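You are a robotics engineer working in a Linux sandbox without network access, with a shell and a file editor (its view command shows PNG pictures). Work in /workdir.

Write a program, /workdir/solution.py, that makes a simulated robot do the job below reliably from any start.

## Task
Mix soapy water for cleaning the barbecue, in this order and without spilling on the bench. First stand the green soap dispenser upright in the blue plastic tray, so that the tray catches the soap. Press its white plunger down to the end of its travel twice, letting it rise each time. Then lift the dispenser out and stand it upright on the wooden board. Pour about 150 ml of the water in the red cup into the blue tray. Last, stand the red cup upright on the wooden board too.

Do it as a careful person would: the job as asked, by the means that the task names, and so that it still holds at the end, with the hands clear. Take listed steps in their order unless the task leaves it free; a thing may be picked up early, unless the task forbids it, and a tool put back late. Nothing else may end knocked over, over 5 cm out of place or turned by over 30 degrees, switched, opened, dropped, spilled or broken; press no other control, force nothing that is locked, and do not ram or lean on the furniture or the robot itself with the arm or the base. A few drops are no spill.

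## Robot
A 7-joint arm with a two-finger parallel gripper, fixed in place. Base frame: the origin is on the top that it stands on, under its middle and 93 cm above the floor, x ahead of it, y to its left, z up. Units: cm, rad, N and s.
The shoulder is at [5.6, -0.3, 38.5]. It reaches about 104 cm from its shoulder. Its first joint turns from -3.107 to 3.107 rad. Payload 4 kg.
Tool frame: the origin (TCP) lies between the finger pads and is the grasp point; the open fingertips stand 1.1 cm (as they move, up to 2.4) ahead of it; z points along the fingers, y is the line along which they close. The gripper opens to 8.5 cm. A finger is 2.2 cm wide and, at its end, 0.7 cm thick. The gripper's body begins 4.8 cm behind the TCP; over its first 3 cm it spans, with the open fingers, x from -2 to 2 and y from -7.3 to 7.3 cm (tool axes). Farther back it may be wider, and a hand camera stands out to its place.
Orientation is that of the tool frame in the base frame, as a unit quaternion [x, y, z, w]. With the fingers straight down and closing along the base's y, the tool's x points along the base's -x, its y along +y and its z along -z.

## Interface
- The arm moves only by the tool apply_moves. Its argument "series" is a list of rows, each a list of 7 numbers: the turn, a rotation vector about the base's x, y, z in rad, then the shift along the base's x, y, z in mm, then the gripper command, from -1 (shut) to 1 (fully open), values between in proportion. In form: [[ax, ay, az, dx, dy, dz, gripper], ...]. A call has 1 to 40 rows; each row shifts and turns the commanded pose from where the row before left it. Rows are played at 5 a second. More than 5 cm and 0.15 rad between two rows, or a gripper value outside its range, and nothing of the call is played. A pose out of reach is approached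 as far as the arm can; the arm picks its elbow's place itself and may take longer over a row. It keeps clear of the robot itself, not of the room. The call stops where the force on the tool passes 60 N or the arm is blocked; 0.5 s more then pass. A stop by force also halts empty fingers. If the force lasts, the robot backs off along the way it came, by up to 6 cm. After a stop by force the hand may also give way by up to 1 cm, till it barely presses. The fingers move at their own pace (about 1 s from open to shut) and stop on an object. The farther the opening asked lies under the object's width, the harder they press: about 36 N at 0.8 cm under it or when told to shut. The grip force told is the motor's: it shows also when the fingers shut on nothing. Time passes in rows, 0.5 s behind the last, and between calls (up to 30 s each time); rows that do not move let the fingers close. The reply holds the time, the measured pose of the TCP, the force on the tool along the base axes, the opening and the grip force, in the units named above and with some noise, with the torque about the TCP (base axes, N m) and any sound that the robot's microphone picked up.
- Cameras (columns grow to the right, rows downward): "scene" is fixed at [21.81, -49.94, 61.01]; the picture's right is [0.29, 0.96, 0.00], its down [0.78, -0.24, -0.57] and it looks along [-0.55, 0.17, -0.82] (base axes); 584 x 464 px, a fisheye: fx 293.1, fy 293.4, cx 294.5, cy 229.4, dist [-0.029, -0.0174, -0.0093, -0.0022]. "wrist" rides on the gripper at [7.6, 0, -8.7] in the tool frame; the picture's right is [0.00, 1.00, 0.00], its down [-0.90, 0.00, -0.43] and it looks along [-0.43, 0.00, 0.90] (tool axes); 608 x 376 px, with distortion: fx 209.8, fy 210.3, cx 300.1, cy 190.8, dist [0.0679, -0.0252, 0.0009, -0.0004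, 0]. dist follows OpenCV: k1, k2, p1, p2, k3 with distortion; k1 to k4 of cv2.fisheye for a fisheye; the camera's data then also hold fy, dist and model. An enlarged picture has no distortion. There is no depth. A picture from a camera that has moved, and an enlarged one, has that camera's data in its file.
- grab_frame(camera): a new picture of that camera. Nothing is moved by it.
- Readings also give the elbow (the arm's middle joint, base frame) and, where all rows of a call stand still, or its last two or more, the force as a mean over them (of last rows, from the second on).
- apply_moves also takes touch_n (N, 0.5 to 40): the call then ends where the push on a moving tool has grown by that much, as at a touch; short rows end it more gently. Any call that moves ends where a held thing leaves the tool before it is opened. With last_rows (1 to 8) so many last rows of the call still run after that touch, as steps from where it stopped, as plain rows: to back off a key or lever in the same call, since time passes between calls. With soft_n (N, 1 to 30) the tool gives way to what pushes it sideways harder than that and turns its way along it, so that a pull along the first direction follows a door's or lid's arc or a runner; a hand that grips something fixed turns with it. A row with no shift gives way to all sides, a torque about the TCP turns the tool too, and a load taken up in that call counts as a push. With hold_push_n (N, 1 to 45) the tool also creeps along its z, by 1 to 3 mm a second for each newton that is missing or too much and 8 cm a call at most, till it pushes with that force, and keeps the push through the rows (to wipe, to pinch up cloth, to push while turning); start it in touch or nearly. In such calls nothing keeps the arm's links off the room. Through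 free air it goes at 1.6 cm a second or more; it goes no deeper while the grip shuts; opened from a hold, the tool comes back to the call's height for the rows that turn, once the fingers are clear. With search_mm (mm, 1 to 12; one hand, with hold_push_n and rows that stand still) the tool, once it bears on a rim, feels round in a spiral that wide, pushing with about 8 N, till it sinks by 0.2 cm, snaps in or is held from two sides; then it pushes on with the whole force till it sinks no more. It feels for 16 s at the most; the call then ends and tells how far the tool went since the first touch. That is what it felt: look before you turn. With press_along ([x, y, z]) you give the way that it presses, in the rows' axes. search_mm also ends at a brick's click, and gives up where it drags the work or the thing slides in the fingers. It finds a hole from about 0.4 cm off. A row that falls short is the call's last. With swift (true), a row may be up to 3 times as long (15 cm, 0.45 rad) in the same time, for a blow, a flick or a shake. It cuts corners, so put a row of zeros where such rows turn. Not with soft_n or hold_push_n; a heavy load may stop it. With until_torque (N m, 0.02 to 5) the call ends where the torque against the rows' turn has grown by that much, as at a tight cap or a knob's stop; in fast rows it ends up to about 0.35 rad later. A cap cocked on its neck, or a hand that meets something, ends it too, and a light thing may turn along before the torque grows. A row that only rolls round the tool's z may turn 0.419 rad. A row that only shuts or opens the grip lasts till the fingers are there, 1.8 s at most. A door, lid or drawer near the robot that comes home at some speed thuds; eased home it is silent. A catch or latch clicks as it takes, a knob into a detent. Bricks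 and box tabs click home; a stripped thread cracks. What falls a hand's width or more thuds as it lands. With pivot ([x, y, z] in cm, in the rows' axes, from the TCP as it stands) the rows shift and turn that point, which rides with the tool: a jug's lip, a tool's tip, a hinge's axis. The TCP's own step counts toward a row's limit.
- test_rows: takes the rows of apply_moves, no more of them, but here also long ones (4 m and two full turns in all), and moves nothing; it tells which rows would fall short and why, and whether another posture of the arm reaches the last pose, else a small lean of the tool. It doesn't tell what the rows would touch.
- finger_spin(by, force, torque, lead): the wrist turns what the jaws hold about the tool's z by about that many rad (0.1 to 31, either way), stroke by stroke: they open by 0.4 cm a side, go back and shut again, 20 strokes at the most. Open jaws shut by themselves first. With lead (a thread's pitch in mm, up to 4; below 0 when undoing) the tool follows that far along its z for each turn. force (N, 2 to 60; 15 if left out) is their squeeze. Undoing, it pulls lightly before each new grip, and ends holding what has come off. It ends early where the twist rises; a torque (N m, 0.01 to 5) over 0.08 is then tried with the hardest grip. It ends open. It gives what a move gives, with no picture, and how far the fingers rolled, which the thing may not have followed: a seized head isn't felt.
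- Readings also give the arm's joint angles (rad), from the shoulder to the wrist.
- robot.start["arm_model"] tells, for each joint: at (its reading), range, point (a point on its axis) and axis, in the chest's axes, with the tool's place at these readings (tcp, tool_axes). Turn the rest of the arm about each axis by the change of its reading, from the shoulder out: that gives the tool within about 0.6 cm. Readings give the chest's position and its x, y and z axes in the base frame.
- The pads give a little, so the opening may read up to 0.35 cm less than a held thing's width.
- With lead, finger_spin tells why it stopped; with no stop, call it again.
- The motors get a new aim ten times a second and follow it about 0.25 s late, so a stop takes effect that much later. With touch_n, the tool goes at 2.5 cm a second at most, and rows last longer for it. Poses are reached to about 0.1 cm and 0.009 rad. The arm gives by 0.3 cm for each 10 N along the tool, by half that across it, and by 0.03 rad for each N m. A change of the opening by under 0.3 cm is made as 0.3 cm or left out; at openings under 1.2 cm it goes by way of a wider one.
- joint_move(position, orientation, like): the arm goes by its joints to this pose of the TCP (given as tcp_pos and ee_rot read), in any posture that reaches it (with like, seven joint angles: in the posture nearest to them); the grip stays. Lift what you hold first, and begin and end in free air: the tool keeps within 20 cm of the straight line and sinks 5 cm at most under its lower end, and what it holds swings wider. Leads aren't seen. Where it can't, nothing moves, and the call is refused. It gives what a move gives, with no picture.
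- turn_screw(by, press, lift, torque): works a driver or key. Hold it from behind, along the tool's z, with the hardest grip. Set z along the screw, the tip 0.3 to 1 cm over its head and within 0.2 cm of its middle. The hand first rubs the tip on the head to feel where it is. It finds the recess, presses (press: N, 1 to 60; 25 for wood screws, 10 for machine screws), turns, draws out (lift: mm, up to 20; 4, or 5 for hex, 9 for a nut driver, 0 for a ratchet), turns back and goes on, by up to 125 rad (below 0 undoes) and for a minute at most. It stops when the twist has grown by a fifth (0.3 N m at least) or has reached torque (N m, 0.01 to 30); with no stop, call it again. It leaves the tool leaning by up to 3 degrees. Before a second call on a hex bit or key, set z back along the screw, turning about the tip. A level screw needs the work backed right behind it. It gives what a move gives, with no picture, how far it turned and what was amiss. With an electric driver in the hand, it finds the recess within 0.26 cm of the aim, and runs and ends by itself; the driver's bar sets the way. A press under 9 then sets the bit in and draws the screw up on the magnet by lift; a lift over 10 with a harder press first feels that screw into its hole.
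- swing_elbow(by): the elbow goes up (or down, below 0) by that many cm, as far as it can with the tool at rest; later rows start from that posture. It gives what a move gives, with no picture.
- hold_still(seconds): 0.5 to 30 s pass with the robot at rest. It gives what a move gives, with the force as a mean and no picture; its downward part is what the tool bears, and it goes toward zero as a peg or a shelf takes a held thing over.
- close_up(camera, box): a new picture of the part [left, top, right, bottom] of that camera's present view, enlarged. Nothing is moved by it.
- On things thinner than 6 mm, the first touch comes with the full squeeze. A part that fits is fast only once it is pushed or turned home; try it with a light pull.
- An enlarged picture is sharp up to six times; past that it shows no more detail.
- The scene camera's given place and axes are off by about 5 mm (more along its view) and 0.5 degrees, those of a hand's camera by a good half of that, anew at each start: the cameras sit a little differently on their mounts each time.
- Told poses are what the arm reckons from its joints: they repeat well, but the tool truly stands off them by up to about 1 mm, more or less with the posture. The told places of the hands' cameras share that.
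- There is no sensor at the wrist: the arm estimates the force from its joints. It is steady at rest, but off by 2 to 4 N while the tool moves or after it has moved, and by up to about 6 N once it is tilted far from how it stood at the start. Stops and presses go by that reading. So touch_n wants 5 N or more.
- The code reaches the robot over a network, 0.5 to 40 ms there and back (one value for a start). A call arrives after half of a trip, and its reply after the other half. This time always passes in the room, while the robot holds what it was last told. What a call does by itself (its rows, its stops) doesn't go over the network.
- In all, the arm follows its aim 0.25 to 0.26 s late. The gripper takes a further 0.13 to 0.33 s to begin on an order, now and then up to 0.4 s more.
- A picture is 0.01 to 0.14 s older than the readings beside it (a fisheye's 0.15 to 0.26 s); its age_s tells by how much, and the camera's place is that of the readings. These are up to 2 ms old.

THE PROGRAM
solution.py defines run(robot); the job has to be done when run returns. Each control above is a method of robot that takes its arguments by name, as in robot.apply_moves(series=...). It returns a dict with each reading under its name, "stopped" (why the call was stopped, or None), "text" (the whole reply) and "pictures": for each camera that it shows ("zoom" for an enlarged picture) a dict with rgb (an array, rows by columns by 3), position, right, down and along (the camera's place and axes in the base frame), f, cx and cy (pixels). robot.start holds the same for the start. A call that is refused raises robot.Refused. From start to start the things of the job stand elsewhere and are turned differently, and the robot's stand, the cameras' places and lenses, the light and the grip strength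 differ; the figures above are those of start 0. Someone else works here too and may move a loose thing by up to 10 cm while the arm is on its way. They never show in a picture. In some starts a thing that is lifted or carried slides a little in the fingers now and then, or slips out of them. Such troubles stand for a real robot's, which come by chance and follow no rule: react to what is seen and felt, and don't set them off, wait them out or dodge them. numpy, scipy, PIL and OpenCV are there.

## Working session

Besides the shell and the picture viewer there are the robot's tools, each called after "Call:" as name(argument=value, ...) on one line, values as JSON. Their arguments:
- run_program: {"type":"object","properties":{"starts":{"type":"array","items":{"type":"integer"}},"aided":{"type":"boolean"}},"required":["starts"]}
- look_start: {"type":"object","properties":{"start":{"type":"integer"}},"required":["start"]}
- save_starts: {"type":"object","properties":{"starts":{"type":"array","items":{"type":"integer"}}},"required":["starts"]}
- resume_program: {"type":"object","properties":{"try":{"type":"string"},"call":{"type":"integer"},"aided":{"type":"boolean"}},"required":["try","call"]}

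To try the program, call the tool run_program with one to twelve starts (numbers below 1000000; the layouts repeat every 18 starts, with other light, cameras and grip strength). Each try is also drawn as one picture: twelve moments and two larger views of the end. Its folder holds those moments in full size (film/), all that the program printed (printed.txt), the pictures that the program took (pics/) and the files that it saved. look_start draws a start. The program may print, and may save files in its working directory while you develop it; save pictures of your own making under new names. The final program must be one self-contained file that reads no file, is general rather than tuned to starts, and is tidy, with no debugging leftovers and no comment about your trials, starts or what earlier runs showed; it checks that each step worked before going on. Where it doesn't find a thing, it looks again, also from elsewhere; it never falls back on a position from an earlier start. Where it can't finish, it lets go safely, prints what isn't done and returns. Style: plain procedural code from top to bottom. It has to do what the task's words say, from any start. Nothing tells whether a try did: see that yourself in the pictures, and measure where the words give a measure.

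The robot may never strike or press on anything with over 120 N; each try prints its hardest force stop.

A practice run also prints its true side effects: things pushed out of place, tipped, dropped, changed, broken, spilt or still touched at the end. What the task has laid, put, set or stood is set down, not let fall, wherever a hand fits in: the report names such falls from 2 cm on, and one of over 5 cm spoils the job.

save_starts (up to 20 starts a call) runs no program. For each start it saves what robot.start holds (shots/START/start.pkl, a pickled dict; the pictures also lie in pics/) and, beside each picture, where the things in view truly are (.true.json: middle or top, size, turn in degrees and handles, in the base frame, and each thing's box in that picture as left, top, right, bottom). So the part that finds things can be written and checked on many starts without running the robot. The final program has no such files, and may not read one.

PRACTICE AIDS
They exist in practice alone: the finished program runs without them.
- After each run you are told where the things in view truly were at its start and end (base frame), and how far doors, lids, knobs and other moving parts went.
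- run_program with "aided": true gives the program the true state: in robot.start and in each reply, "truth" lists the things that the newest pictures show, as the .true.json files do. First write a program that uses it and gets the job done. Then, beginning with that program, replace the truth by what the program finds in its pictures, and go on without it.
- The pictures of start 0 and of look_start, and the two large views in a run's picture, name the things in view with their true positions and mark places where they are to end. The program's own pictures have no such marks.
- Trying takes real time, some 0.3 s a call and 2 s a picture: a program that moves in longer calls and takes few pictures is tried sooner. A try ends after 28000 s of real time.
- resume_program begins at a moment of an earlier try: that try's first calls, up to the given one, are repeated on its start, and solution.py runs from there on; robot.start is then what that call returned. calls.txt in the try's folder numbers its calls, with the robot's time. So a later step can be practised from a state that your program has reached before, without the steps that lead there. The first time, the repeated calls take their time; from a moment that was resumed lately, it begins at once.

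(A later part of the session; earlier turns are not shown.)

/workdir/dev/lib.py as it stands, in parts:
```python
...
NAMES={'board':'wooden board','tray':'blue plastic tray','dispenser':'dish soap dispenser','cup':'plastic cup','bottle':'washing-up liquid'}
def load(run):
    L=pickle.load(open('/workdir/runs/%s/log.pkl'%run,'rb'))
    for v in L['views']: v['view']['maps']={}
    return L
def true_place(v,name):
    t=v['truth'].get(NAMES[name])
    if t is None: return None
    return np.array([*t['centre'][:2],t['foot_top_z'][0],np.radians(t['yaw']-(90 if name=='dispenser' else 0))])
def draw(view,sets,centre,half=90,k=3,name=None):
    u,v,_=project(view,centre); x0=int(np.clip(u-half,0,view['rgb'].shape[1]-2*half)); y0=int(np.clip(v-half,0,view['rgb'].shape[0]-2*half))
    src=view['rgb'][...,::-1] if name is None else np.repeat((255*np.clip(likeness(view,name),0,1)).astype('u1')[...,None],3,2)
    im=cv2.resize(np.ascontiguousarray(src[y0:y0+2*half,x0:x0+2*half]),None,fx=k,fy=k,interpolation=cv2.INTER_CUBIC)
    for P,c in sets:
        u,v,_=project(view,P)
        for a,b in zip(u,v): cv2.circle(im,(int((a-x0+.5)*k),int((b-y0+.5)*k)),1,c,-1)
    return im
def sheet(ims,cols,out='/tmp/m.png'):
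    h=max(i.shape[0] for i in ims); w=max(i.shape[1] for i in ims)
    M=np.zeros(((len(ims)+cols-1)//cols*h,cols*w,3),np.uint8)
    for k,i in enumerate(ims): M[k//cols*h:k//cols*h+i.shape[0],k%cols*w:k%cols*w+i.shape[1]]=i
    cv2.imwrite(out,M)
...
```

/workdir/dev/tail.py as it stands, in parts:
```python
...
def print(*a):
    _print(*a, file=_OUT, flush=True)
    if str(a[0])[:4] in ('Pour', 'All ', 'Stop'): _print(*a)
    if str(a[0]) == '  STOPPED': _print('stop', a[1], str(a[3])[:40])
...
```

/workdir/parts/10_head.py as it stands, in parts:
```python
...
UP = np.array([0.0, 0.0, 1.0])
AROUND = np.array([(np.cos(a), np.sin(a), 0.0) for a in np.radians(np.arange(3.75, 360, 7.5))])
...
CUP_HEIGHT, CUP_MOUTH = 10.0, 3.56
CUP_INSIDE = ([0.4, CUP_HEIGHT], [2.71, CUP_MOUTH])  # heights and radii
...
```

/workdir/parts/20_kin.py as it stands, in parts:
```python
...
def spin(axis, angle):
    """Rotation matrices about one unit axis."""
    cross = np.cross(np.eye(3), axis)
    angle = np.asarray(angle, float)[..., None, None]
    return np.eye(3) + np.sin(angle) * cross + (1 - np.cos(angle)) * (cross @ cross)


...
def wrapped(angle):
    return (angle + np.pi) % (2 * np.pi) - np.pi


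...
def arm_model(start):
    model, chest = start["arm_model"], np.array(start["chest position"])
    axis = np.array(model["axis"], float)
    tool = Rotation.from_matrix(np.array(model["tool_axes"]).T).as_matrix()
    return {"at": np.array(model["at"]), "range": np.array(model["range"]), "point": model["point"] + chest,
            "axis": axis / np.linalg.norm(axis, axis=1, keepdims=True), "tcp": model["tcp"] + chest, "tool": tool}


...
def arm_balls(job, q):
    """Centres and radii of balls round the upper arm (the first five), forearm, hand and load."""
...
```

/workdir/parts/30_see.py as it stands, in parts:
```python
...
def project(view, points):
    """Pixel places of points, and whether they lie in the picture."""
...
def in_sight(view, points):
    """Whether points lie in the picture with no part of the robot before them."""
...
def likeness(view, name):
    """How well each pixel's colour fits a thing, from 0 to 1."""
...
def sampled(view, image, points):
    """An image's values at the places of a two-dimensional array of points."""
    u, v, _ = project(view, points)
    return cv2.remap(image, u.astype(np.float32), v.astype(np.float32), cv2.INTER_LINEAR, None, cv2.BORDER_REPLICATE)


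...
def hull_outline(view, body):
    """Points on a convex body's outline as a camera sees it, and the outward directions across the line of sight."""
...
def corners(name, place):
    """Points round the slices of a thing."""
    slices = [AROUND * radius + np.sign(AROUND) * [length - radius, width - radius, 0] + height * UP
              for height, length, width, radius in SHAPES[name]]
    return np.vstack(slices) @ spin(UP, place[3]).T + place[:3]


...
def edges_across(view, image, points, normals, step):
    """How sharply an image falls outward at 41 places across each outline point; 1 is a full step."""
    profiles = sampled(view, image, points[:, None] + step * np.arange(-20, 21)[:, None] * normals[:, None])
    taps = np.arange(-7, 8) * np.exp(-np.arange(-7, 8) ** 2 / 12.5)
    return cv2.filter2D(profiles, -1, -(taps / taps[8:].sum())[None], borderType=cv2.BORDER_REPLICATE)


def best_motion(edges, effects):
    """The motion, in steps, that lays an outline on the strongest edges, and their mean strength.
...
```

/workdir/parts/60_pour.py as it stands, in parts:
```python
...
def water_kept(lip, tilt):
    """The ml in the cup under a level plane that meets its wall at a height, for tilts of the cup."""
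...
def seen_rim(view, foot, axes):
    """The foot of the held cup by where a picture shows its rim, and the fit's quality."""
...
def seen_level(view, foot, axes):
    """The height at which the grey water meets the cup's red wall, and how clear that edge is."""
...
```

```bash
cd /workdir && ls; ls runs | tail -40 | tr '\n' ' '; echo; cat dev/lib.py; cat dev/inhand.py; cat dev/ih1.py; cat dev/fake.py
```

```text
build.sh
dev
ov.py
parts
pics
runs
shots
solution.py
start0
016_start30 016_start36 017_start0 017_start1 017_start2 017_start3 017_start4 017_start5 018_start10 018_start11 018_start12 018_start13 018_start14 018_start3 018_start4 018_start5 018_start6 018_start7 018_start8 018_start9 019_start200 019_start201 019_start202 019_start203 019_start204 019_start205 019_start206 019_start207 020_start10 020_start11 020_start12 020_start13 020_start14 020_start3 020_start4 020_start5 020_start6 020_start7 020_start8 020_start9 
import sys,time,pickle,glob,numpy as np
exec(''.join(open(f).read() for f in sorted(glob.glob('/workdir/parts/*.py'))))
np.set_printoptions(linewidth=200,suppress=True,precision=2)
NAMES={'board':'wooden board','tray':'blue plastic tray','dispenser':'dish soap dispenser','cup':'plastic cup','bottle':'washing-up liquid'}
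def load(run):
    L=pickle.load(open('/workdir/runs/%s/log.pkl'%run,'rb'))
    for v in L['views']: v['view']['maps']={}
    return L
def true_place(v,name):
    t=v['truth'].get(NAMES[name])
    if t is None: return None
    return np.array([*t['centre'][:2],t['foot_top_z'][0],np.radians(t['yaw']-(90 if name=='dispenser' else 0))])
def draw(view,sets,centre,half=90,k=3,name=None):
    u,v,_=project(view,centre); x0=int(np.clip(u-half,0,view['rgb'].shape[1]-2*half)); y0=int(np.clip(v-half,0,view['rgb'].shape[0]-2*half))
    src=view['rgb'][...,::-1] if name is None else np.repeat((255*np.clip(likeness(view,name),0,1)).astype('u1')[...,None],3,2)
    im=cv2.resize(np.ascontiguousarray(src[y0:y0+2*half,x0:x0+2*half]),None,fx=k,fy=k,interpolation=cv2.INTER_CUBIC)
    for P,c in sets:
        u,v,_=project(view,P)
        for a,b in zip(u,v): cv2.circle(im,(int((a-x0+.5)*k),int((b-y0+.5)*k)),1,c,-1)
    return im
def sheet(ims,cols,out='/tmp/m.png'):
    h=max(i.shape[0] for i in ims); w=max(i.shape[1] for i in ims)
    M=np.zeros(((len(ims)+cols-1)//cols*h,cols*w,3),np.uint8)
    for k,i in enumerate(ims): M[k//cols*h:k//cols*h+i.shape[0],k%cols*w:k%cols*w+i.shape[1]]=i
    cv2.imwrite(out,M)
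def label(im,t): cv2.putText(im,t,(4,16),0,.5,(255,0,255),1); return im
from lib import *
for run in sys.argv[1:]:
    L=load(run); print(run); last={}; prev=None
    for n,name,k,r in L['log']:
        if 'tcp_pos' not in r: continue
        R=Rotation.from_quat(r['ee_rot']).as_matrix(); p=np.array(r['tcp_pos']); h=np.arctan2(R[1,2],R[0,2]); o=''; key=None
        for t in r.get('truth',[]):
            if 'tilt' not in t: continue
            c=np.array(t['centre'])
            if t['name'] in ('dish soap dispenser','plastic cup') and np.linalg.norm(c[:2]-p[:2])<6 and 5<r['width']<8.2:
                rel=(c-p)@spin(UP,h); key=rel
                if prev is None or np.abs(rel-prev).max()>.3: o+=' %s rel %s tilt %s'%(t['name'][-3:],rel,t['tilt']); prev=rel
                last.pop(t['name'],None)
            else:
                if t['name'] in last and np.linalg.norm(c-last[t['name']][0])>.5: o+=' MOVED %s %s since %d, tcp %.0f off'%(t['name'][-5:],(c-last[t['name']][0]).round(1),last[t['name']][1],np.linalg.norm(c-p))
                last[t['name']]=c,n
        if r['width']>8.2: prev=None
        if o or 'left' in (r['stopped'] or ''): print(' ',n,name[:6],'%.1f'%r['clock'],'z %.1f dip %.0f'%(p[2],np.degrees(-np.arcsin(R[2,2]))),'w',r['width'],'F',r['grip_force'],o,(r['stopped'] or '')[:30])
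from lib import *
ims=[]
for run in ('020_start5','020_start13','020_start11','020_start7','020_start3','020_start9'):
    L=load(run); seen=set()
    for v in L['views']:
        V=v['view']
        if not v['held'] or v['held']['name']!='dispenser' or V['rgb'].shape[:2]!=(376,608): continue
        t=true_place(v,'dispenser'); key=(round(t[2]-V['tcp'][2]+.2),round(v['held']['dip'],2),round(v['held']['turn'],2))
        if key in seen: continue
        seen.add(key); im=V['rgb'][...,::-1].copy()
        P,N=hull_outline(V,corners('dispenser',t)); u,w,ok=project(V,P)
        for a,b in zip(u[ok],w[ok]): cv2.circle(im,(int(a),int(b)),1,(0,0,255),-1)
        ims.append(label(im[:,104:504].copy(),'%s %d dip %.0f turn %.0f grip %.1f'%(run[9:],v['n'],np.degrees(v['held']['dip']),np.degrees(wrapped(v['held']['turn'])),V['tcp'][2]-t[2])))
print(len(ims)); sheet([cv2.resize(i,None,fx=.8,fy=.8,interpolation=cv2.INTER_AREA) for i in ims[:12]],4)
"""Kinematic stand-in: tests the planner alone."""
import lib, cam
from lib import *
TH=pickle.load(open('TH.pkl','rb')); B=pickle.load(open('BENCH.pkl','rb'))
class Fake:
    class Refused(Exception): pass
    def __init__(s,st): s.start=st; s.arm=arm_model(st); s.q=np.array(st['joint angles']); s.w=8.5; s.moved=0; s.rows=0
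    def rep(s,stopped=None):
        _,_,p,R=chain(s.arm,s.q)
        return {'joint angles':s.q,'tcp_pos':p,'ee_rot':Rotation.from_matrix(R).as_quat(),'width':s.w,'wrist_force':[0,0,0],'stopped':stopped}
    def joint_move(s,position,orientation,like): s.moved+=np.abs(like-s.q).max(); s.q=np.array(like); return s.rep()
    def hold_still(s,seconds): return s.rep()
    def apply_moves(s,series,**k):
        _,_,p,R=chain(s.arm,s.q)
        for r in series:
            p=p+np.array(r[3:6])/10; R=Rotation.from_rotvec(r[:3]).as_matrix()@R; s.q,ok=follow(s.arm,s.q,p,R,3)
        s.w=8.5 if series[-1][6]>.9 else 7.25
        return s.rep()
def trial(i,seed,verbose=False):
    st=cam.start(i); t=TH[i%18]; b=B[i%18]; rng=np.random.default_rng(seed)
    P=lambda n,d=0: np.array([*t[n]['centre'][:2],0,np.radians(t[n]['yaw']+d)])
    th={'bench':np.array([b[0],b[1],0,b[2]]),'board':P('wooden board'),'tray':P('blue plastic tray'),'dispenser':P('dish soap dispenser',-90),'cup':P('plastic cup')}
    if 'washing-up liquid' in t: th['bottle']=P('washing-up liquid')
    what=''
    if seed:
        what=['dispenser','cup'][seed%2]
        for _ in range(100):
            p=th[what].copy(); p[:3]+=rng.uniform(6,10)*level(rng.uniform(0,6.3))
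            g=[outside(*local(o,p[:3])[:2],*SHAPES[n][-1 if n in('tray','board') else 0][1:]) for n,o in th.items() if n not in(what,'bench')]
            if min(g)>5.5 and outside(p[0],p[1]-4.5,11.5,17.5,1)>5.5 and outside(*local(th['bench'],p[:3])[:2],82,25,0)<-4.5 and np.hypot(p[0]-5.6,p[1])<99.5: th[what]=p; break
    r=Fake(st); job={'robot':r,'arm':r.arm,'things':th,'held':None,'grip':1,'dice':np.random.default_rng(0)}; noted(job,r.rep())
    notes=[]
    def inspect(job,name):
        return go_and_see(job,job['things'][name][:3]+0.7*SHAPES[name][-1][0]*UP,[34.,42.])
    def lower(job,tcp,tool): glide(job,tcp,tool); return True
    lib.inspect=inspect; lib.settled_look=lambda job,name:0.0; lib.look_into_cup=lambda job:None; lib.lower=lower; lib.stroke=lambda *a:True; lib.moved_meanwhile=lambda *a:False
    if hasattr(lib,'fake_hooks'): lib.fake_hooks()
    def tr(job,ways):
        k=travel(job,ways); c=k['cost'] if k is not None else 99
        notes.append((sys._getframe(1).f_code.co_name,c,worst[0])); worst[0]=0; return k
    worst=[0]
    car=[0,0,-99,0]
    def rp(job,path):
        worst[0]=max(worst[0],crowding(job,path)[3:].sum(-1).max())
        if job['held']:
            T=chain(job['arm'],path)[2]; car[0]+=np.abs(np.diff(path,axis=0)).max(1).sum(); car[1]=max(car[1],T[:,2].max()-7.5)
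            car[2]=max(car[2],outside(*local(job['things']['bench'],T)[:,:2].T,82.5,25,.5).max()); car[3]+=np.linalg.norm(np.diff(T,axis=0),axis=1).sum()
        return run_path(job,path)
    lib.travel=tr; lib.run_path=rp; t0=time.time(); res='ok'
    try:
        stand(job,'dispenser','tray'); pump(job); stand(job,'dispenser','board'); pour(job); stand(job,'cup','board')
    except RuntimeError as e: res='FAIL '+str(e)
    return '%3d L%2d s%d %s %s | %s | path max %.1f moved %.0f carry rad %.1f high %.0f edge %.0f cm %.0f t%.0f'%(i,i%18,seed,what[:4],res,' '.join('%s %.1f'%(n[:4],c) for n,c,w in notes if n not in('go_and_see','glimpse') or c>50),max(w for _,_,w in notes),r.moved,*car,time.time()-t0)
def go(a): return trial(*a)
if __name__=='__main__':
    import multiprocessing as mp
    jobs=eval(sys.argv[1])
    with mp.Pool(2) as p:
        for o in p.imap(go,jobs): print(o,flush=True)
```

```bash
cd /workdir/dev && OMP_NUM_THREADS=1 python inhand.py 020_start5 020_start13 020_start11 020_start4 | cut -c1-190
```

```text
020_start5
  28 apply_ 40.0 z 7.6 dip 32 w 7.4 F 43.9  ser rel [-0.08  0.02 -1.02] tilt 0 
  29 apply_ 41.9 z 13.6 dip 32 w 7.4 F 43.9  ser rel [ 0.12  0.04 -3.5 ] tilt 0 
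  56 joint_ 76.6 z 15.9 dip 31 w 7.35 F 44.6  ser rel [ 0.27  0.06 -4.09] tilt 3 MOVED  tray [3.2 3.6 0. ] since 55, tcp 17 off 
  57 joint_ 78.0 z 16.4 dip 32 w 7.35 F 43.5  MOVED  tray [3.7 3.4 0. ] since 56, tcp 17 off 
  75 joint_ 98.8 z 16.4 dip 31 w 7.35 F 43.6  MOVED  tray [9.1 2.7 2.9] since 74, tcp 15 off MOVED board [3.5 0.9 0. ] since 74, tcp 33 off 
  77 apply_ 101.6 z 11.2 dip 32 w 7.35 F 44.2  MOVED  tray [ 1.  -0.3 -0.5] since 75, tcp 12 off MOVED board [0.9 0.3 0. ] since 75, tcp 32 off 
  79 apply_ 104.6 z 11.1 dip 33 w 8.53 F 0.1  MOVED  tray [-0.6  0.2 -1.7] since 78, tcp 13 off 
  95 apply_ 124.7 z 7.7 dip 32 w 7.45 F 44.0  ser rel [ 0.02  0.02 -1.11] tilt 0 
  105 joint_ 136.7 z 15.5 dip 31 w 5.92 F 0.1  ser rel [  2.96   3.64 -11.67] tilt 90 the held thing left the tool; 
020_start13
  33 joint_ 52.2 z 12.7 dip 25 w 8.51 F 0.0  MOVED enser [ 2.6 -4.4  0. ] since 32, tcp 14 off 
  52 apply_ 76.0 z 7.6 dip 25 w 7.4 F 42.9  ser rel [-0.15  0.05 -0.96] tilt 0 
  124 apply_ 191.9 z 8.1 dip 25 w 7.49 F 42.6  ser rel [-0.02  0.06 -1.08] tilt 0 
  125 apply_ 194.2 z 16.5 dip 25 w 7.36 F 43.0  ser rel [-0.05  0.01 -4.2 ] tilt 0 
  127 joint_ 197.1 z 14.8 dip 25 w 7.36 F 42.7  MOVED  tray [-10.6  -9.3   0. ] since 125, tcp 13 off 
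  128 joint_ 198.6 z 13.3 dip 25 w 7.36 F 43.0  MOVED  tray [-5.2 -2.   0. ] since 127, tcp 13 off 
  130 joint_ 201.6 z 14.2 dip 25 w 7.36 F 42.5  MOVED  tray [-0.9  0.9  0. ] since 129, tcp 13 off 
  131 joint_ 203.0 z 15.1 dip 25 w 7.36 F 43.1  MOVED  tray [-7.1 12.7  0. ] since 130, tcp 14 off 
  132 joint_ 204.4 z 16.0 dip 25 w 7.36 F 42.9  MOVED  tray [-2. 10.  0.] since 131, tcp 15 off 
  136 joint_ 209.6 z 15.2 dip 25 w 7.36 F 42.5  MOVED  tray [ 0.8 -5.2  0. ] since 134, tcp 13 off 
  137 joint_ 211.0 z 14.4 dip 25 w 7.36 F 42.6  MOVED  tray [  3.9 -10.8   0. ] since 136, tcp 13 off 
  138 joint_ 212.6 z 14.3 dip 25 w 7.36 F 42.9  MOVED  tray [-4.1 -8.   6. ] since 137, tcp 14 off MOVED board [-1.9 -0.5  0. ] since 137, tcp 21 off 
  139 joint_ 214.4 z 14.3 dip 25 w 7.36 F 42.6  MOVED  tray [ 2.2  0.4 -6. ] since 138, tcp 23 off 
  169 apply_ 258.0 z 7.2 dip 30 w 7.04 F 43.1  cup rel [ 0.25  0.03 -2.16] tilt 0 
  179 joint_ 274.6 z 16.2 dip 30 w 6.8 F 42.6  cup rel [ 0.49  0.01 -1.62] tilt 6 
  194 joint_ 297.4 z 13.7 dip 30 w 6.71 F 43.0  cup rel [ 0.6  -0.04 -1.25] tilt 8 
020_start11
  31 apply_ 51.4 z 7.5 dip 32 w 7.48 F 23.8  ser rel [-0.18 -0.03 -0.94] tilt 0 
  89 apply_ 139.9 z 8.0 dip 25 w 7.48 F 24.2  ser rel [-0.35  0.06 -0.96] tilt 0 
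  98 joint_ 155.1 z 14.6 dip 25 w 7.41 F 23.7  ser rel [-0.46  0.09 -1.55] tilt 1 
  102 apply_ 160.4 z 10.8 dip 25 w 7.41 F 23.3  ser rel [-0.47  0.06 -1.95] tilt 0 stopped in row 12: the force o
  127 apply_ 198.0 z 7.2 dip 30 w 6.96 F 24.2  cup rel [ 0.13  0.03 -2.2 ] tilt 0 
  152 apply_ 234.0 z 13.6 dip 77 w 6.96 F 24.0  cup rel [ 2.06  0.   -0.74] tilt 73 
  154 apply_ 241.8 z 15.1 dip 30 w 6.96 F 23.5  cup rel [ 0.2   0.03 -2.14] tilt 1 
  161 joint_ 251.0 z 15.8 dip 30 w 6.85 F 23.7  cup rel [ 0.27 -0.05 -1.65] tilt 3 
  162 joint_ 252.4 z 15.8 dip 30 w 6.76 F 23.5  cup rel [ 0.33 -0.02 -1.15] tilt 5 
  167 joint_ 258.0 z 15.3 dip 30 w 6.64 F 23.1  cup rel [ 0.51  0.05 -0.61] tilt 7 
  169 joint_ 261.1 z 14.0 dip 30 w 6.57 F 22.5  cup rel [ 0.62  0.03 -0.13] tilt 8 
  196 joint_ 302.6 z 16.0 dip 30 w 6.48 F 20.1  cup rel [0.85 0.1  0.4 ] tilt 10 
  202 apply_ 312.8 z 13.9 dip 30 w 6.4 F 23.5  cup rel [1.04 0.1  0.76] tilt 11 
  206 joint_ 318.3 z 13.9 dip 30 w 6.31 F 22.0  cup rel [1.22 0.   1.11] tilt 13 
020_start4
  27 apply_ 43.0 z 7.6 dip 40 w 7.52 F 24.3  ser rel [ 0.08 -0.   -1.  ] tilt 0 
  38 joint_ 61.9 z 16.3 dip 40 w 7.44 F 23.8  ser rel [-0.12 -0.04 -1.33] tilt 1 
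  54 joint_ 82.1 z 16.3 dip 40 w 7.4 F 23.6  ser rel [-0.35  0.05 -1.87] tilt 1 
  108 apply_ 166.4 z 8.0 dip 32 w 7.44 F 24.2  ser rel [ 0.05  0.04 -0.99] tilt 0 
  113 joint_ 175.7 z 16.0 dip 32 w 7.4 F 23.3  ser rel [ 0.02  0.05 -1.44] tilt 2 
  114 joint_ 177.7 z 16.2 dip 32 w 7.4 F 23.7  ser rel [ 0.04 -0.05 -2.08] tilt 5 
  118 joint_ 182.9 z 14.3 dip 32 w 7.4 F 23.8  ser rel [ 0.06 -0.03 -2.43] tilt 7 
  143 apply_ 220.6 z 7.3 dip 38 w 6.96 F 23.8  cup rel [ 0.34  0.05 -2.3 ] tilt 0 
  160 apply_ 247.4 z 14.4 dip 72 w 6.92 F 24.1  cup rel [ 1.96  0.04 -1.  ] tilt 74 
  162 apply_ 255.0 z 15.3 dip 38 w 6.92 F 23.6  cup rel [ 0.24  0.08 -2.18] tilt 5 
```

```bash
cd /workdir/dev && cat > slips.py <<'EOF'
from lib import *
import os
D=[]
for run in sorted(os.listdir('/workdir/runs')):
    if run[:3]<(sys.argv[1] if len(sys.argv)>1 else '014') or not os.path.exists('/workdir/runs/%s/log.pkl'%run): continue
    L=load(run); prev=None; tlift=None; dist=0
    log=[x for x in L['log'] if 'tcp_pos' in x[3]]
    for i,(n,name,k,r) in enumerate(log):
        if prev is not None:
            if prev['grip_force']<8 and r['grip_force']>8 and r['width']>6: tlift=r['clock']; dist=0; nl=n
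            dist+=np.linalg.norm(np.array(r['tcp_pos'])-prev['tcp_pos'])
            if name=='joint_move' and not r['stopped']:
                D.append((np.abs(np.array(r['joint angles'])-prev['joint angles']).max(),np.linalg.norm(np.array(r['tcp_pos'])-prev['tcp_pos']),r['clock']-prev['clock'],r['grip_force']>8))
            if 'left the tool' in (r['stopped'] or ''):
                R=Rotation.from_quat(r['ee_rot']).as_matrix(); p=np.array(r['tcp_pos']); h=np.arctan2(R[1,2],R[0,2])
                t=[t for t in r.get('truth',[]) if t['name']=='dish soap dispenser']
                goal=np.array(k['position']) if name=='joint_move' else p
                held=[v['held'] for v in L['views'] if v['held'] and v['n']<n]
                print(run,n,name[:5],'t+%.0f d+%.0f'%(r['clock']-tlift,dist),'z %.1f'%p[2],'hop',(goal-prev['tcp_pos'])@spin(UP,h),'done %.1f dt %.1f'%(np.linalg.norm(p-prev['tcp_pos']),r['clock']-prev['clock']),'w',r['width'],
                  *(('rel',(np.array(t[0]['centre'])-p)@spin(UP,h),'tilt',t[0]['tilt'],'turn %.0f'%np.degrees(wrapped(np.radians(t[0]['yaw']-90)-h))) if t else ()))
        prev=r
D=np.array(D); D=D[D[:,3]>0]
for a,b in zip(np.arange(0,.4,.05),np.arange(.05,.45,.05)):
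    m=(D[:,0]>=a)&(D[:,0]<b)
    if m.any(): print('%.2f n%d cm %.1f max %.1f dt min %.2f med %.2f'%(a,m.sum(),D[m,1].mean(),D[m,1].max(),D[m,2].min(),np.median(D[m,2])))
EOF
OMP_NUM_THREADS=1 python slips.py | cut -c1-200
```

```text
016_start19 132 apply t+3 d+7 z 14.9 hop [-0.   -0.06  3.84] done 3.8 dt 1.3 w 5.91 rel [-0.56  0.63 -7.89] tilt 0 turn 63
016_start25 39 joint t+10 d+31 z 35.6 hop [ 0.7  -2.38  3.98] done 4.2 dt 1.4 w 5.91 rel [ 16.65   7.31 -31.77] tilt 90 turn 57
016_start30 95 joint t+12 d+50 z 13.4 hop [-7.41  0.62  0.97] done 6.7 dt 1.6 w 5.92 rel [ 3.58 -0.48 -6.8 ] tilt 0 turn -83
020_start5 105 joint t+12 d+35 z 15.5 hop [ 2.7   3.79 -0.62] done 4.4 dt 2.4 w 5.92 rel [  2.96   3.64 -11.67] tilt 90 turn 138
020_start7 120 joint t+18 d+62 z 13.9 hop [ 6.18 -6.89 -0.49] done 9.2 dt 1.8 w 6.04 rel [-0.92  0.14 -5.09] tilt 0 turn -117
020_start7 174 apply t+2 d+5 z 14.5 hop [-0.02  0.09  4.58] done 4.6 dt 1.6 w 5.97 rel [ 0.17 -0.13 -5.67] tilt 0 turn 112
0.00 n7 cm 1.6 max 2.8 dt min 0.70 med 0.80
0.05 n37 cm 3.6 max 7.8 dt min 0.80 med 0.90
0.10 n53 cm 4.8 max 11.5 dt min 0.90 med 1.10
0.15 n141 cm 5.2 max 18.1 dt min 1.00 med 1.20
0.20 n251 cm 7.7 max 27.0 dt min 1.20 med 1.40
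0.25 n564 cm 9.3 max 29.9 dt min 1.20 med 1.50
0.30 n55 cm 9.9 max 25.2 dt min 1.40 med 1.60
0.35 n2 cm 5.0 max 7.0 dt min 1.30 med 2.50
```

```bash
cd /workdir/dev && cat > ih2.py <<'EOF'
from lib import *
import os
def seen_foot(view, name, foot, axes):
    for step in (0.3, 0.12, 0.04):
        points, normals = hull_outline(view, foot + corners(name, np.zeros(4)) @ axes.T)
        low,high=CLEAR[name]
        clear = ((points - foot) @ axes[:, 2] > low) & in_sight(view, points + 0.3 * normals)
        if clear.sum()<10: return foot,0
        motion, quality = best_motion(edges_across(view, likeness(view, name), points[clear], normals[clear], step),
                                      normals[clear])
        foot = foot + step * motion
        if step==0.12: q=quality
    return foot, q
CLEAR={'dispenser':(8.9,0),'cup':(9.5,0)}
E={'dispenser':[], 'cup':[]}
for run in sorted(os.listdir('/workdir/runs')):
    if run[:3] not in ('018','020'): continue
    L=load(run); arm=arm_model(L)
    for v in L['views']:
        V=v['view']; h=v['held']
        if not h or V['rgb'].shape[:2]!=(376,608) or 'axes' not in h or np.linalg.norm(V['position']-V['tcp'])>13: continue
        c,r=arm_balls({'arm':arm,'held':None},v['q']); ap=np.linalg.norm(c-V['position'],axis=1)>r+1; V['balls']=c[ap],r[ap]
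        name=h['name']; t=v['truth'][NAMES[name]]
        foot,axes=V['tcp']+V['tool']@h['foot'],V['tool']@h['axes']
        t0=time.time()
        res=[seen_foot(V,name,foot+s*axes[:,2],axes) for s in ((0,-2.2) if name=='dispenser' else (0,2.2))]
        f,q=max(res,key=lambda r:r[1])
        cz={'dispenser':6.6,'cup':5.0}[name]
        H=spin(UP,np.arctan2(V['tool'][1,2],V['tool'][0,2]))
        err=(f+cz*axes[:,2]-t['centre'])@H; slide=(t['centre']-foot-cz*axes[:,2])@H
        E[name].append([*err,q,t['tilt']])
        if np.abs(err).max()>.45 or q<.35 or abs(slide[2])>1.5: print(run,v['n'],name,'dip %.0f'%np.degrees(h['dip']),'slide',slide,'err',err,'q',np.array([r[1] for r in res]),'tilt',t['tilt'],'%.2f'%(time.time()-t0))
for n,e in E.items():
    e=np.array(e); print(n,len(e),e.mean(0),e.std(0),e[:,3].min())
EOF
OMP_NUM_THREADS=1 python ih2.py | cut -c1-160 | tail -50
```

```text
020_start11 175 cup dip 30 slide [0.43 0.14 2.07] err [ 0.45 -0.02 -0.28] q [0.93 0.9 ] tilt 9 0.06
020_start11 179 cup dip 30 slide [0.33 0.09 2.  ] err [ 0.5  -0.01 -0.27] q [0.94 0.92] tilt 9 0.05
020_start11 181 cup dip 30 slide [0.4  0.03 2.02] err [ 0.38  0.07 -0.26] q [0.94 0.92] tilt 9 0.05
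020_start11 187 cup dip 30 slide [0.43 0.05 1.99] err [ 0.46  0.03 -0.26] q [0.93 0.92] tilt 9 0.06
020_start11 189 cup dip 30 slide [0.42 0.03 2.02] err [ 0.44  0.05 -0.23] q [0.94 0.92] tilt 9 0.05
020_start11 195 cup dip 30 slide [0.39 0.12 2.07] err [ 0.46 -0.08 -0.31] q [0.94 0.93] tilt 8 0.06
020_start11 197 cup dip 30 slide [0.52 0.1  2.56] err [ 0.64 -0.17 -0.44] q [0.89 0.89] tilt 10 0.05
020_start11 203 cup dip 30 slide [0.79 0.16 2.92] err [ 0.65  0.11 -0.5 ] q [0.76 0.89] tilt 11 0.05
020_start11 205 cup dip 30 slide [0.84 0.1  2.95] err [ 0.51 -0.17 -0.48] q [0.76 0.87] tilt 11 0.05
020_start11 211 cup dip 30 slide [1.02 0.06 3.28] err [ 0.74  0.21 -0.59] q [0.68 0.86] tilt 13 0.05
020_start11 213 cup dip 30 slide [0.99 0.12 3.32] err [ 0.91 -0.03 -0.75] q [0.68 0.86] tilt 13 0.04
020_start11 219 cup dip 30 slide [0.96 0.13 3.28] err [ 0.72  0.21 -0.56] q [0.67 0.86] tilt 12 0.05
020_start11 221 cup dip 30 slide [0.98 0.1  3.24] err [ 0.93  0.02 -0.67] q [0.69 0.85] tilt 12 0.05
020_start11 227 cup dip 30 slide [0.99 0.16 3.29] err [ 0.73  0.13 -0.57] q [0.68 0.87] tilt 12 0.05
020_start11 229 cup dip 30 slide [0.93 0.13 3.28] err [ 0.98 -0.01 -0.71] q [0.68 0.86] tilt 13 0.05
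020_start13 126 dispenser dip 25 slide [-0.52  0.07 -3.12] err [ 0.14 -0.09 -0.04] q [0.39 0.61] tilt 0 0.04
020_start13 133 dispenser dip 25 slide [-0.56  0.02 -3.13] err [ 0.15 -0.05  0.06] q [0.36 0.47] tilt 0 0.04
020_start13 135 dispenser dip 25 slide [-0.6   0.02 -3.09] err [ 0.17 -0.07  0.07] q [0.35 0.44] tilt 0 0.04
020_start4 29 dispenser dip 40 slide [-0.2   0.02 -0.1 ] err [ 0.28 -0.    0.57] q [0.28 0.21] tilt 0 0.06
020_start4 45 dispenser dip 40 slide [-0.42  0.02 -0.27] err [ 0.69 -0.51 -0.81] q [0.23 0.27] tilt 1 0.06
020_start4 47 dispenser dip 40 slide [-0.44  0.02 -0.34] err [ 0.8  -0.31 -0.1 ] q [0.24 0.26] tilt 1 0.06
020_start5 30 dispenser dip 32 slide [-0.22 -0.04 -2.48] err [0.1  0.01 0.11] q [0.63 0.64] tilt 0 0.06
020_start5 50 dispenser dip 32 slide [-0.22 -0.1  -2.4 ] err [0.18 0.03 0.07] q [0.53 0.54] tilt 0 0.06
020_start5 52 dispenser dip 32 slide [-0.23 -0.1  -2.37] err [0.18 0.02 0.03] q [0.47 0.51] tilt 0 0.05
020_start5 62 dispenser dip 32 slide [-0.09 -0.   -3.1 ] err [ 0.02 -0.07 -0.03] q [0.38 0.53] tilt 2 0.06
020_start5 68 dispenser dip 32 slide [-0.13 -0.11 -3.06] err [ 0.06  0.03 -0.06] q [0.42 0.52] tilt 2 0.06
020_start5 70 dispenser dip 32 slide [-0.13 -0.12 -3.14] err [0.07 0.04 0.02] q [0.42 0.52] tilt 2 0.06
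020_start7 112 dispenser dip 25 slide [-0.7   0.1   0.36] err [ 0.08 -0.06  0.56] q [0.75 0.42] tilt 1 0.04
020_start7 195 dispenser dip 32 slide [-0.3  -0.09 -0.04] err [0.01 0.1  0.47] q [0.82 0.61] tilt 0 0.05
020_start7 197 dispenser dip 32 slide [-0.3  -0.07 -0.04] err [0.01 0.09 0.47] q [0.82 0.63] tilt 0 0.05
dispenser 68 [ 0.17 -0.02  0.24  0.67  0.35] [0.13 0.1  0.19 0.14 0.78] 0.2622632810936823
cup 94 [ 0.16 -0.01 -0.08  0.94  2.67] [0.26 0.08 0.2  0.05 3.89] 0.6403975223779901
```

```bash
cd /workdir/dev && cat > ih3.py <<'EOF'
from lib import *
ims=[]
for run,n in (('020_start4',29),('020_start4',45),('020_start13',135),('020_start7',195)):
    L=load(run); arm=arm_model(L)
    v=[v for v in L['views'] if v['n']==n][0]; V=v['view']; t=true_place(v,'dispenser')
    c,r=arm_balls({'arm':arm,'held':None},v['q']); ap=np.linalg.norm(c-V['position'],axis=1)>r+1; V['balls']=c[ap],r[ap]
    P,N=hull_outline(V,corners('dispenser',t)); ok=in_sight(V,P+.3*N)
    ims.append(draw(V,[(P[ok],(0,0,255)),(P[~ok],(255,0,0))],t[:3]+9*UP,half=130,k=1))
    ims.append(draw(V,[],t[:3]+9*UP,half=130,k=1,name='dispenser'))
sheet(ims,4)
EOF
OMP_NUM_THREADS=1 python ih3.py
```

```text
(no output)
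```

View /tmp/m.png

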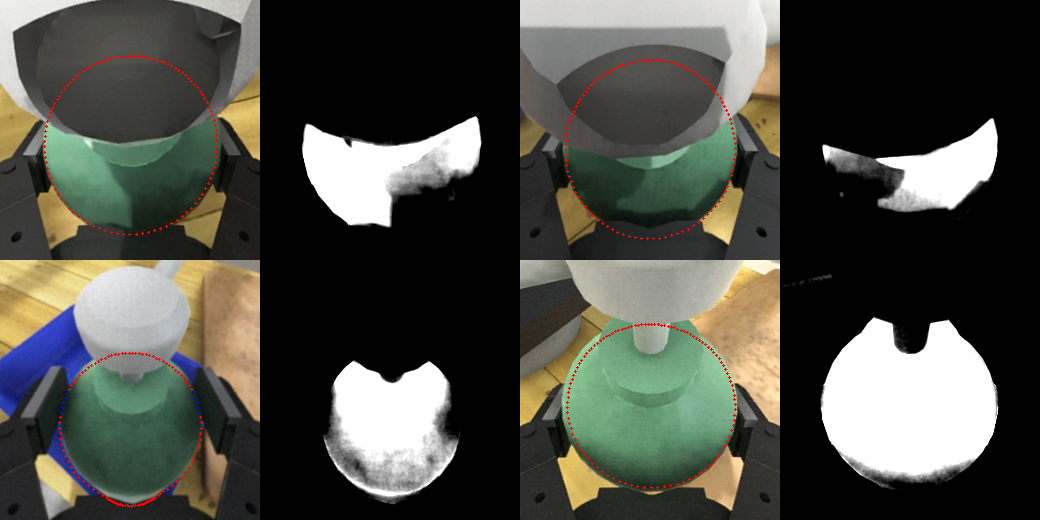

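```bash
cd /workdir/dev && cat > lv2.py <<'EOF'
from lib import *
import os
def held_foot(view, name, foot, axes):
    for step in (0.3, 0.12, 0.03):
        points, normals = hull_outline(view, foot + corners(name, np.zeros(4)) @ axes.T)
        clear = ((points - foot) @ axes[:, 2] > 8.9) & project(view, points + 0.3 * normals)[2]
        motion, quality = best_motion(edges_across(view, likeness(view, name), points[clear], normals[clear], step), normals[clear])
        foot = foot + step * motion
    return foot, quality
def level2(view, foot, axes):
    heights = np.arange(0.6, 9.5, 0.04)[:, None]
    ring = (np.interp(heights, *CUP_INSIDE) - 0.06)[..., None] * AROUND
    edge = ring + (heights - ring @ axes[2] / axes[2, 2])[..., None] * UP
    eye = (view["position"] - foot) @ axes
    at_mouth = eye + (edge - eye) * (CUP_HEIGHT - eye[2]) / (edge[..., 2:] - eye[2])
    seen = np.linalg.norm(at_mouth[..., :2], axis=-1) < CUP_MOUTH - 0.3
    inner, outer = (sampled(view, likeness(view, "water"), foot + (edge + s * AROUND) @ axes.T) for s in (-0.08, 0.08))
    score = ((inner - outer) * seen).sum(1) / (seen.sum(1) + 3)
    return heights[score.argmax(),0], score.max()
P=np.arange(-6,15,1.5)
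for run in sorted(os.listdir('/workdir/runs')):
    if run[:3] not in ('020',): continue
    L=load(run)
    for v in L['views']:
        V=v['view']; h=v['held']
        if not h or V['rgb'].shape[:2] in ((376,608),(464,584)): continue
        t=v['truth'][NAMES['cup']]
        foot,axes=V['tcp']+V['tool']@h['foot'],V['tool']@h['axes']
        f0,q0=seen_rim(V,foot,axes); h0,c0=seen_level(V,f0,axes); R=[]
        rim=f0+10*axes[:,2]
        for p in np.radians(P):
            A=spin(V['tool'][:,1],-p)@axes
            f,q=held_foot(V,'cup',rim-10*A[:,2],A); R.append((q,*level2(V,f,A)))
        R=np.array(R); i=R[:,2].argmax()
        print(run[4:],v['n'],'dip%.0f'%np.degrees(h['dip']),'tilt',t['tilt'],'old %.0f'%water_kept(h0,0.),'| p %.1f %.0f ml'%(P[i],water_kept(R[i,1],0.)),'ml@0 %.0f'%water_kept(R[4,1],0.),(100*R[:,2]).astype(int),'q',(100*R[[0,4,8,12],0]).astype(int))
EOF
OMP_NUM_THREADS=1 python lv2.py | cut -c1-160
```

```text
start10 171 dip23 tilt 0 old 204 | p -6.0 205 ml ml@0 204 [44 39 43 44 43 42 42 42 40 42 30 12 18 11] q [68 93 67 48]
start10 178 dip23 tilt 0 old 56 | p 0.0 56 ml ml@0 56 [16 17 23 31 34 34 31 28 32 28 25 20 23 16] q [66 94 72 51]
start11 150 dip30 tilt 0 old 196 | p -1.5 197 ml ml@0 197 [29 33 40 41 40 39 35 32 29 32 22 31 15 18] q [81 91 68 48]
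start11 157 dip30 tilt 1 old 48 | p 0.0 47 ml ml@0 47 [ 8 10 11 19 28 21 17 16 14 14 14 14 14 13] q [80 91 66 49]
start12 176 dip16 tilt 0 old 201 | p -3.0 201 ml ml@0 201 [34 35 35 35 34 34 34 33 33 29 10 10 10 16] q [76 91 69 48]
start12 183 dip16 tilt 0 old 52 | p 0.0 52 ml ml@0 52 [23 28 33 37 38 37 37 35 36 33 23 23 22  1] q [74 90 71 49]
start14 180 dip38 tilt 2 old 201 | p 0.0 201 ml ml@0 201 [17 23 31 39 41 41 36 31 27 24 22 19 31 15] q [82 91 83 54]
start14 187 dip38 tilt 1 old 55 | p 1.5 55 ml ml@0 50 [ 7  8 10 13 21 23 10  9  8  9  9  8  8 10] q [83 93 82 53]
start3 157 dip16 tilt 0 old 201 | p -4.5 204 ml ml@0 202 [33 34 34 33 33 33 33 33 32 21  8  9 12 10] q [75 91 61 45]
start3 164 dip16 tilt 0 old 53 | p 0.0 53 ml ml@0 53 [16 18 22 25 27 27 26 26 25 24 16 12  4  0] q [75 90 65 47]
start4 158 dip38 tilt 4 old 208 | p 1.5 205 ml ml@0 207 [33 38 26 24 30 40 40 37 37 35 30 29 27 25] q [69 83 91 63]
start4 165 dip38 tilt 5 old 45 | p 4.5 43 ml ml@0 17 [ 6  6  6  7  7  8 17 23 15 14 13 13 13 14] q [69 84 92 62]
start6 160 dip30 tilt 3 old 207 | p 1.5 205 ml ml@0 205 [29 30 31 31 32 32 31 31 30 30 30 31 30 29] q [66 76 83 57]
start6 167 dip30 tilt 3 old 53 | p 4.5 52 ml ml@0 35 [ 7 12 16 17 25 32 38 40 36 33 29 32 30 28] q [67 85 81 60]
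start7 248 dip38 tilt 3 old 198 | p 3.0 198 ml ml@0 198 [20 21 23 28 36 41 42 42 39 35 31 30 33 26] q [66 84 89 59]
start7 255 dip38 tilt 3 old 40 | p 3.0 40 ml ml@0 24 [ 4  4  6  9 11 19 24 19 16 14 13 13 13 14] q [65 85 87 59]
start8 140 dip23 tilt 0 old 204 | p -4.5 207 ml ml@0 205 [42 43 42 42 42 41 40 39 38 40 39 17 13 12] q [77 92 66 47]
start8 147 dip23 tilt 0 old 58 | p 0.0 58 ml ml@0 58 [13 14 18 21 26 26 20 20 19 21 23 17 25 17] q [75 93 67 53]
start9 193 dip38 tilt 0 old 197 | p 0.0 198 ml ml@0 198 [26 35 36 39 41 41 38 34 29 29 28 36 39 18] q [84 91 81 54]
start9 200 dip38 tilt 1 old 52 | p 0.0 52 ml ml@0 52 [10 11 14 17 24 18 15 15 14 14 13 15 15 13] q [84 91 82 55]
```

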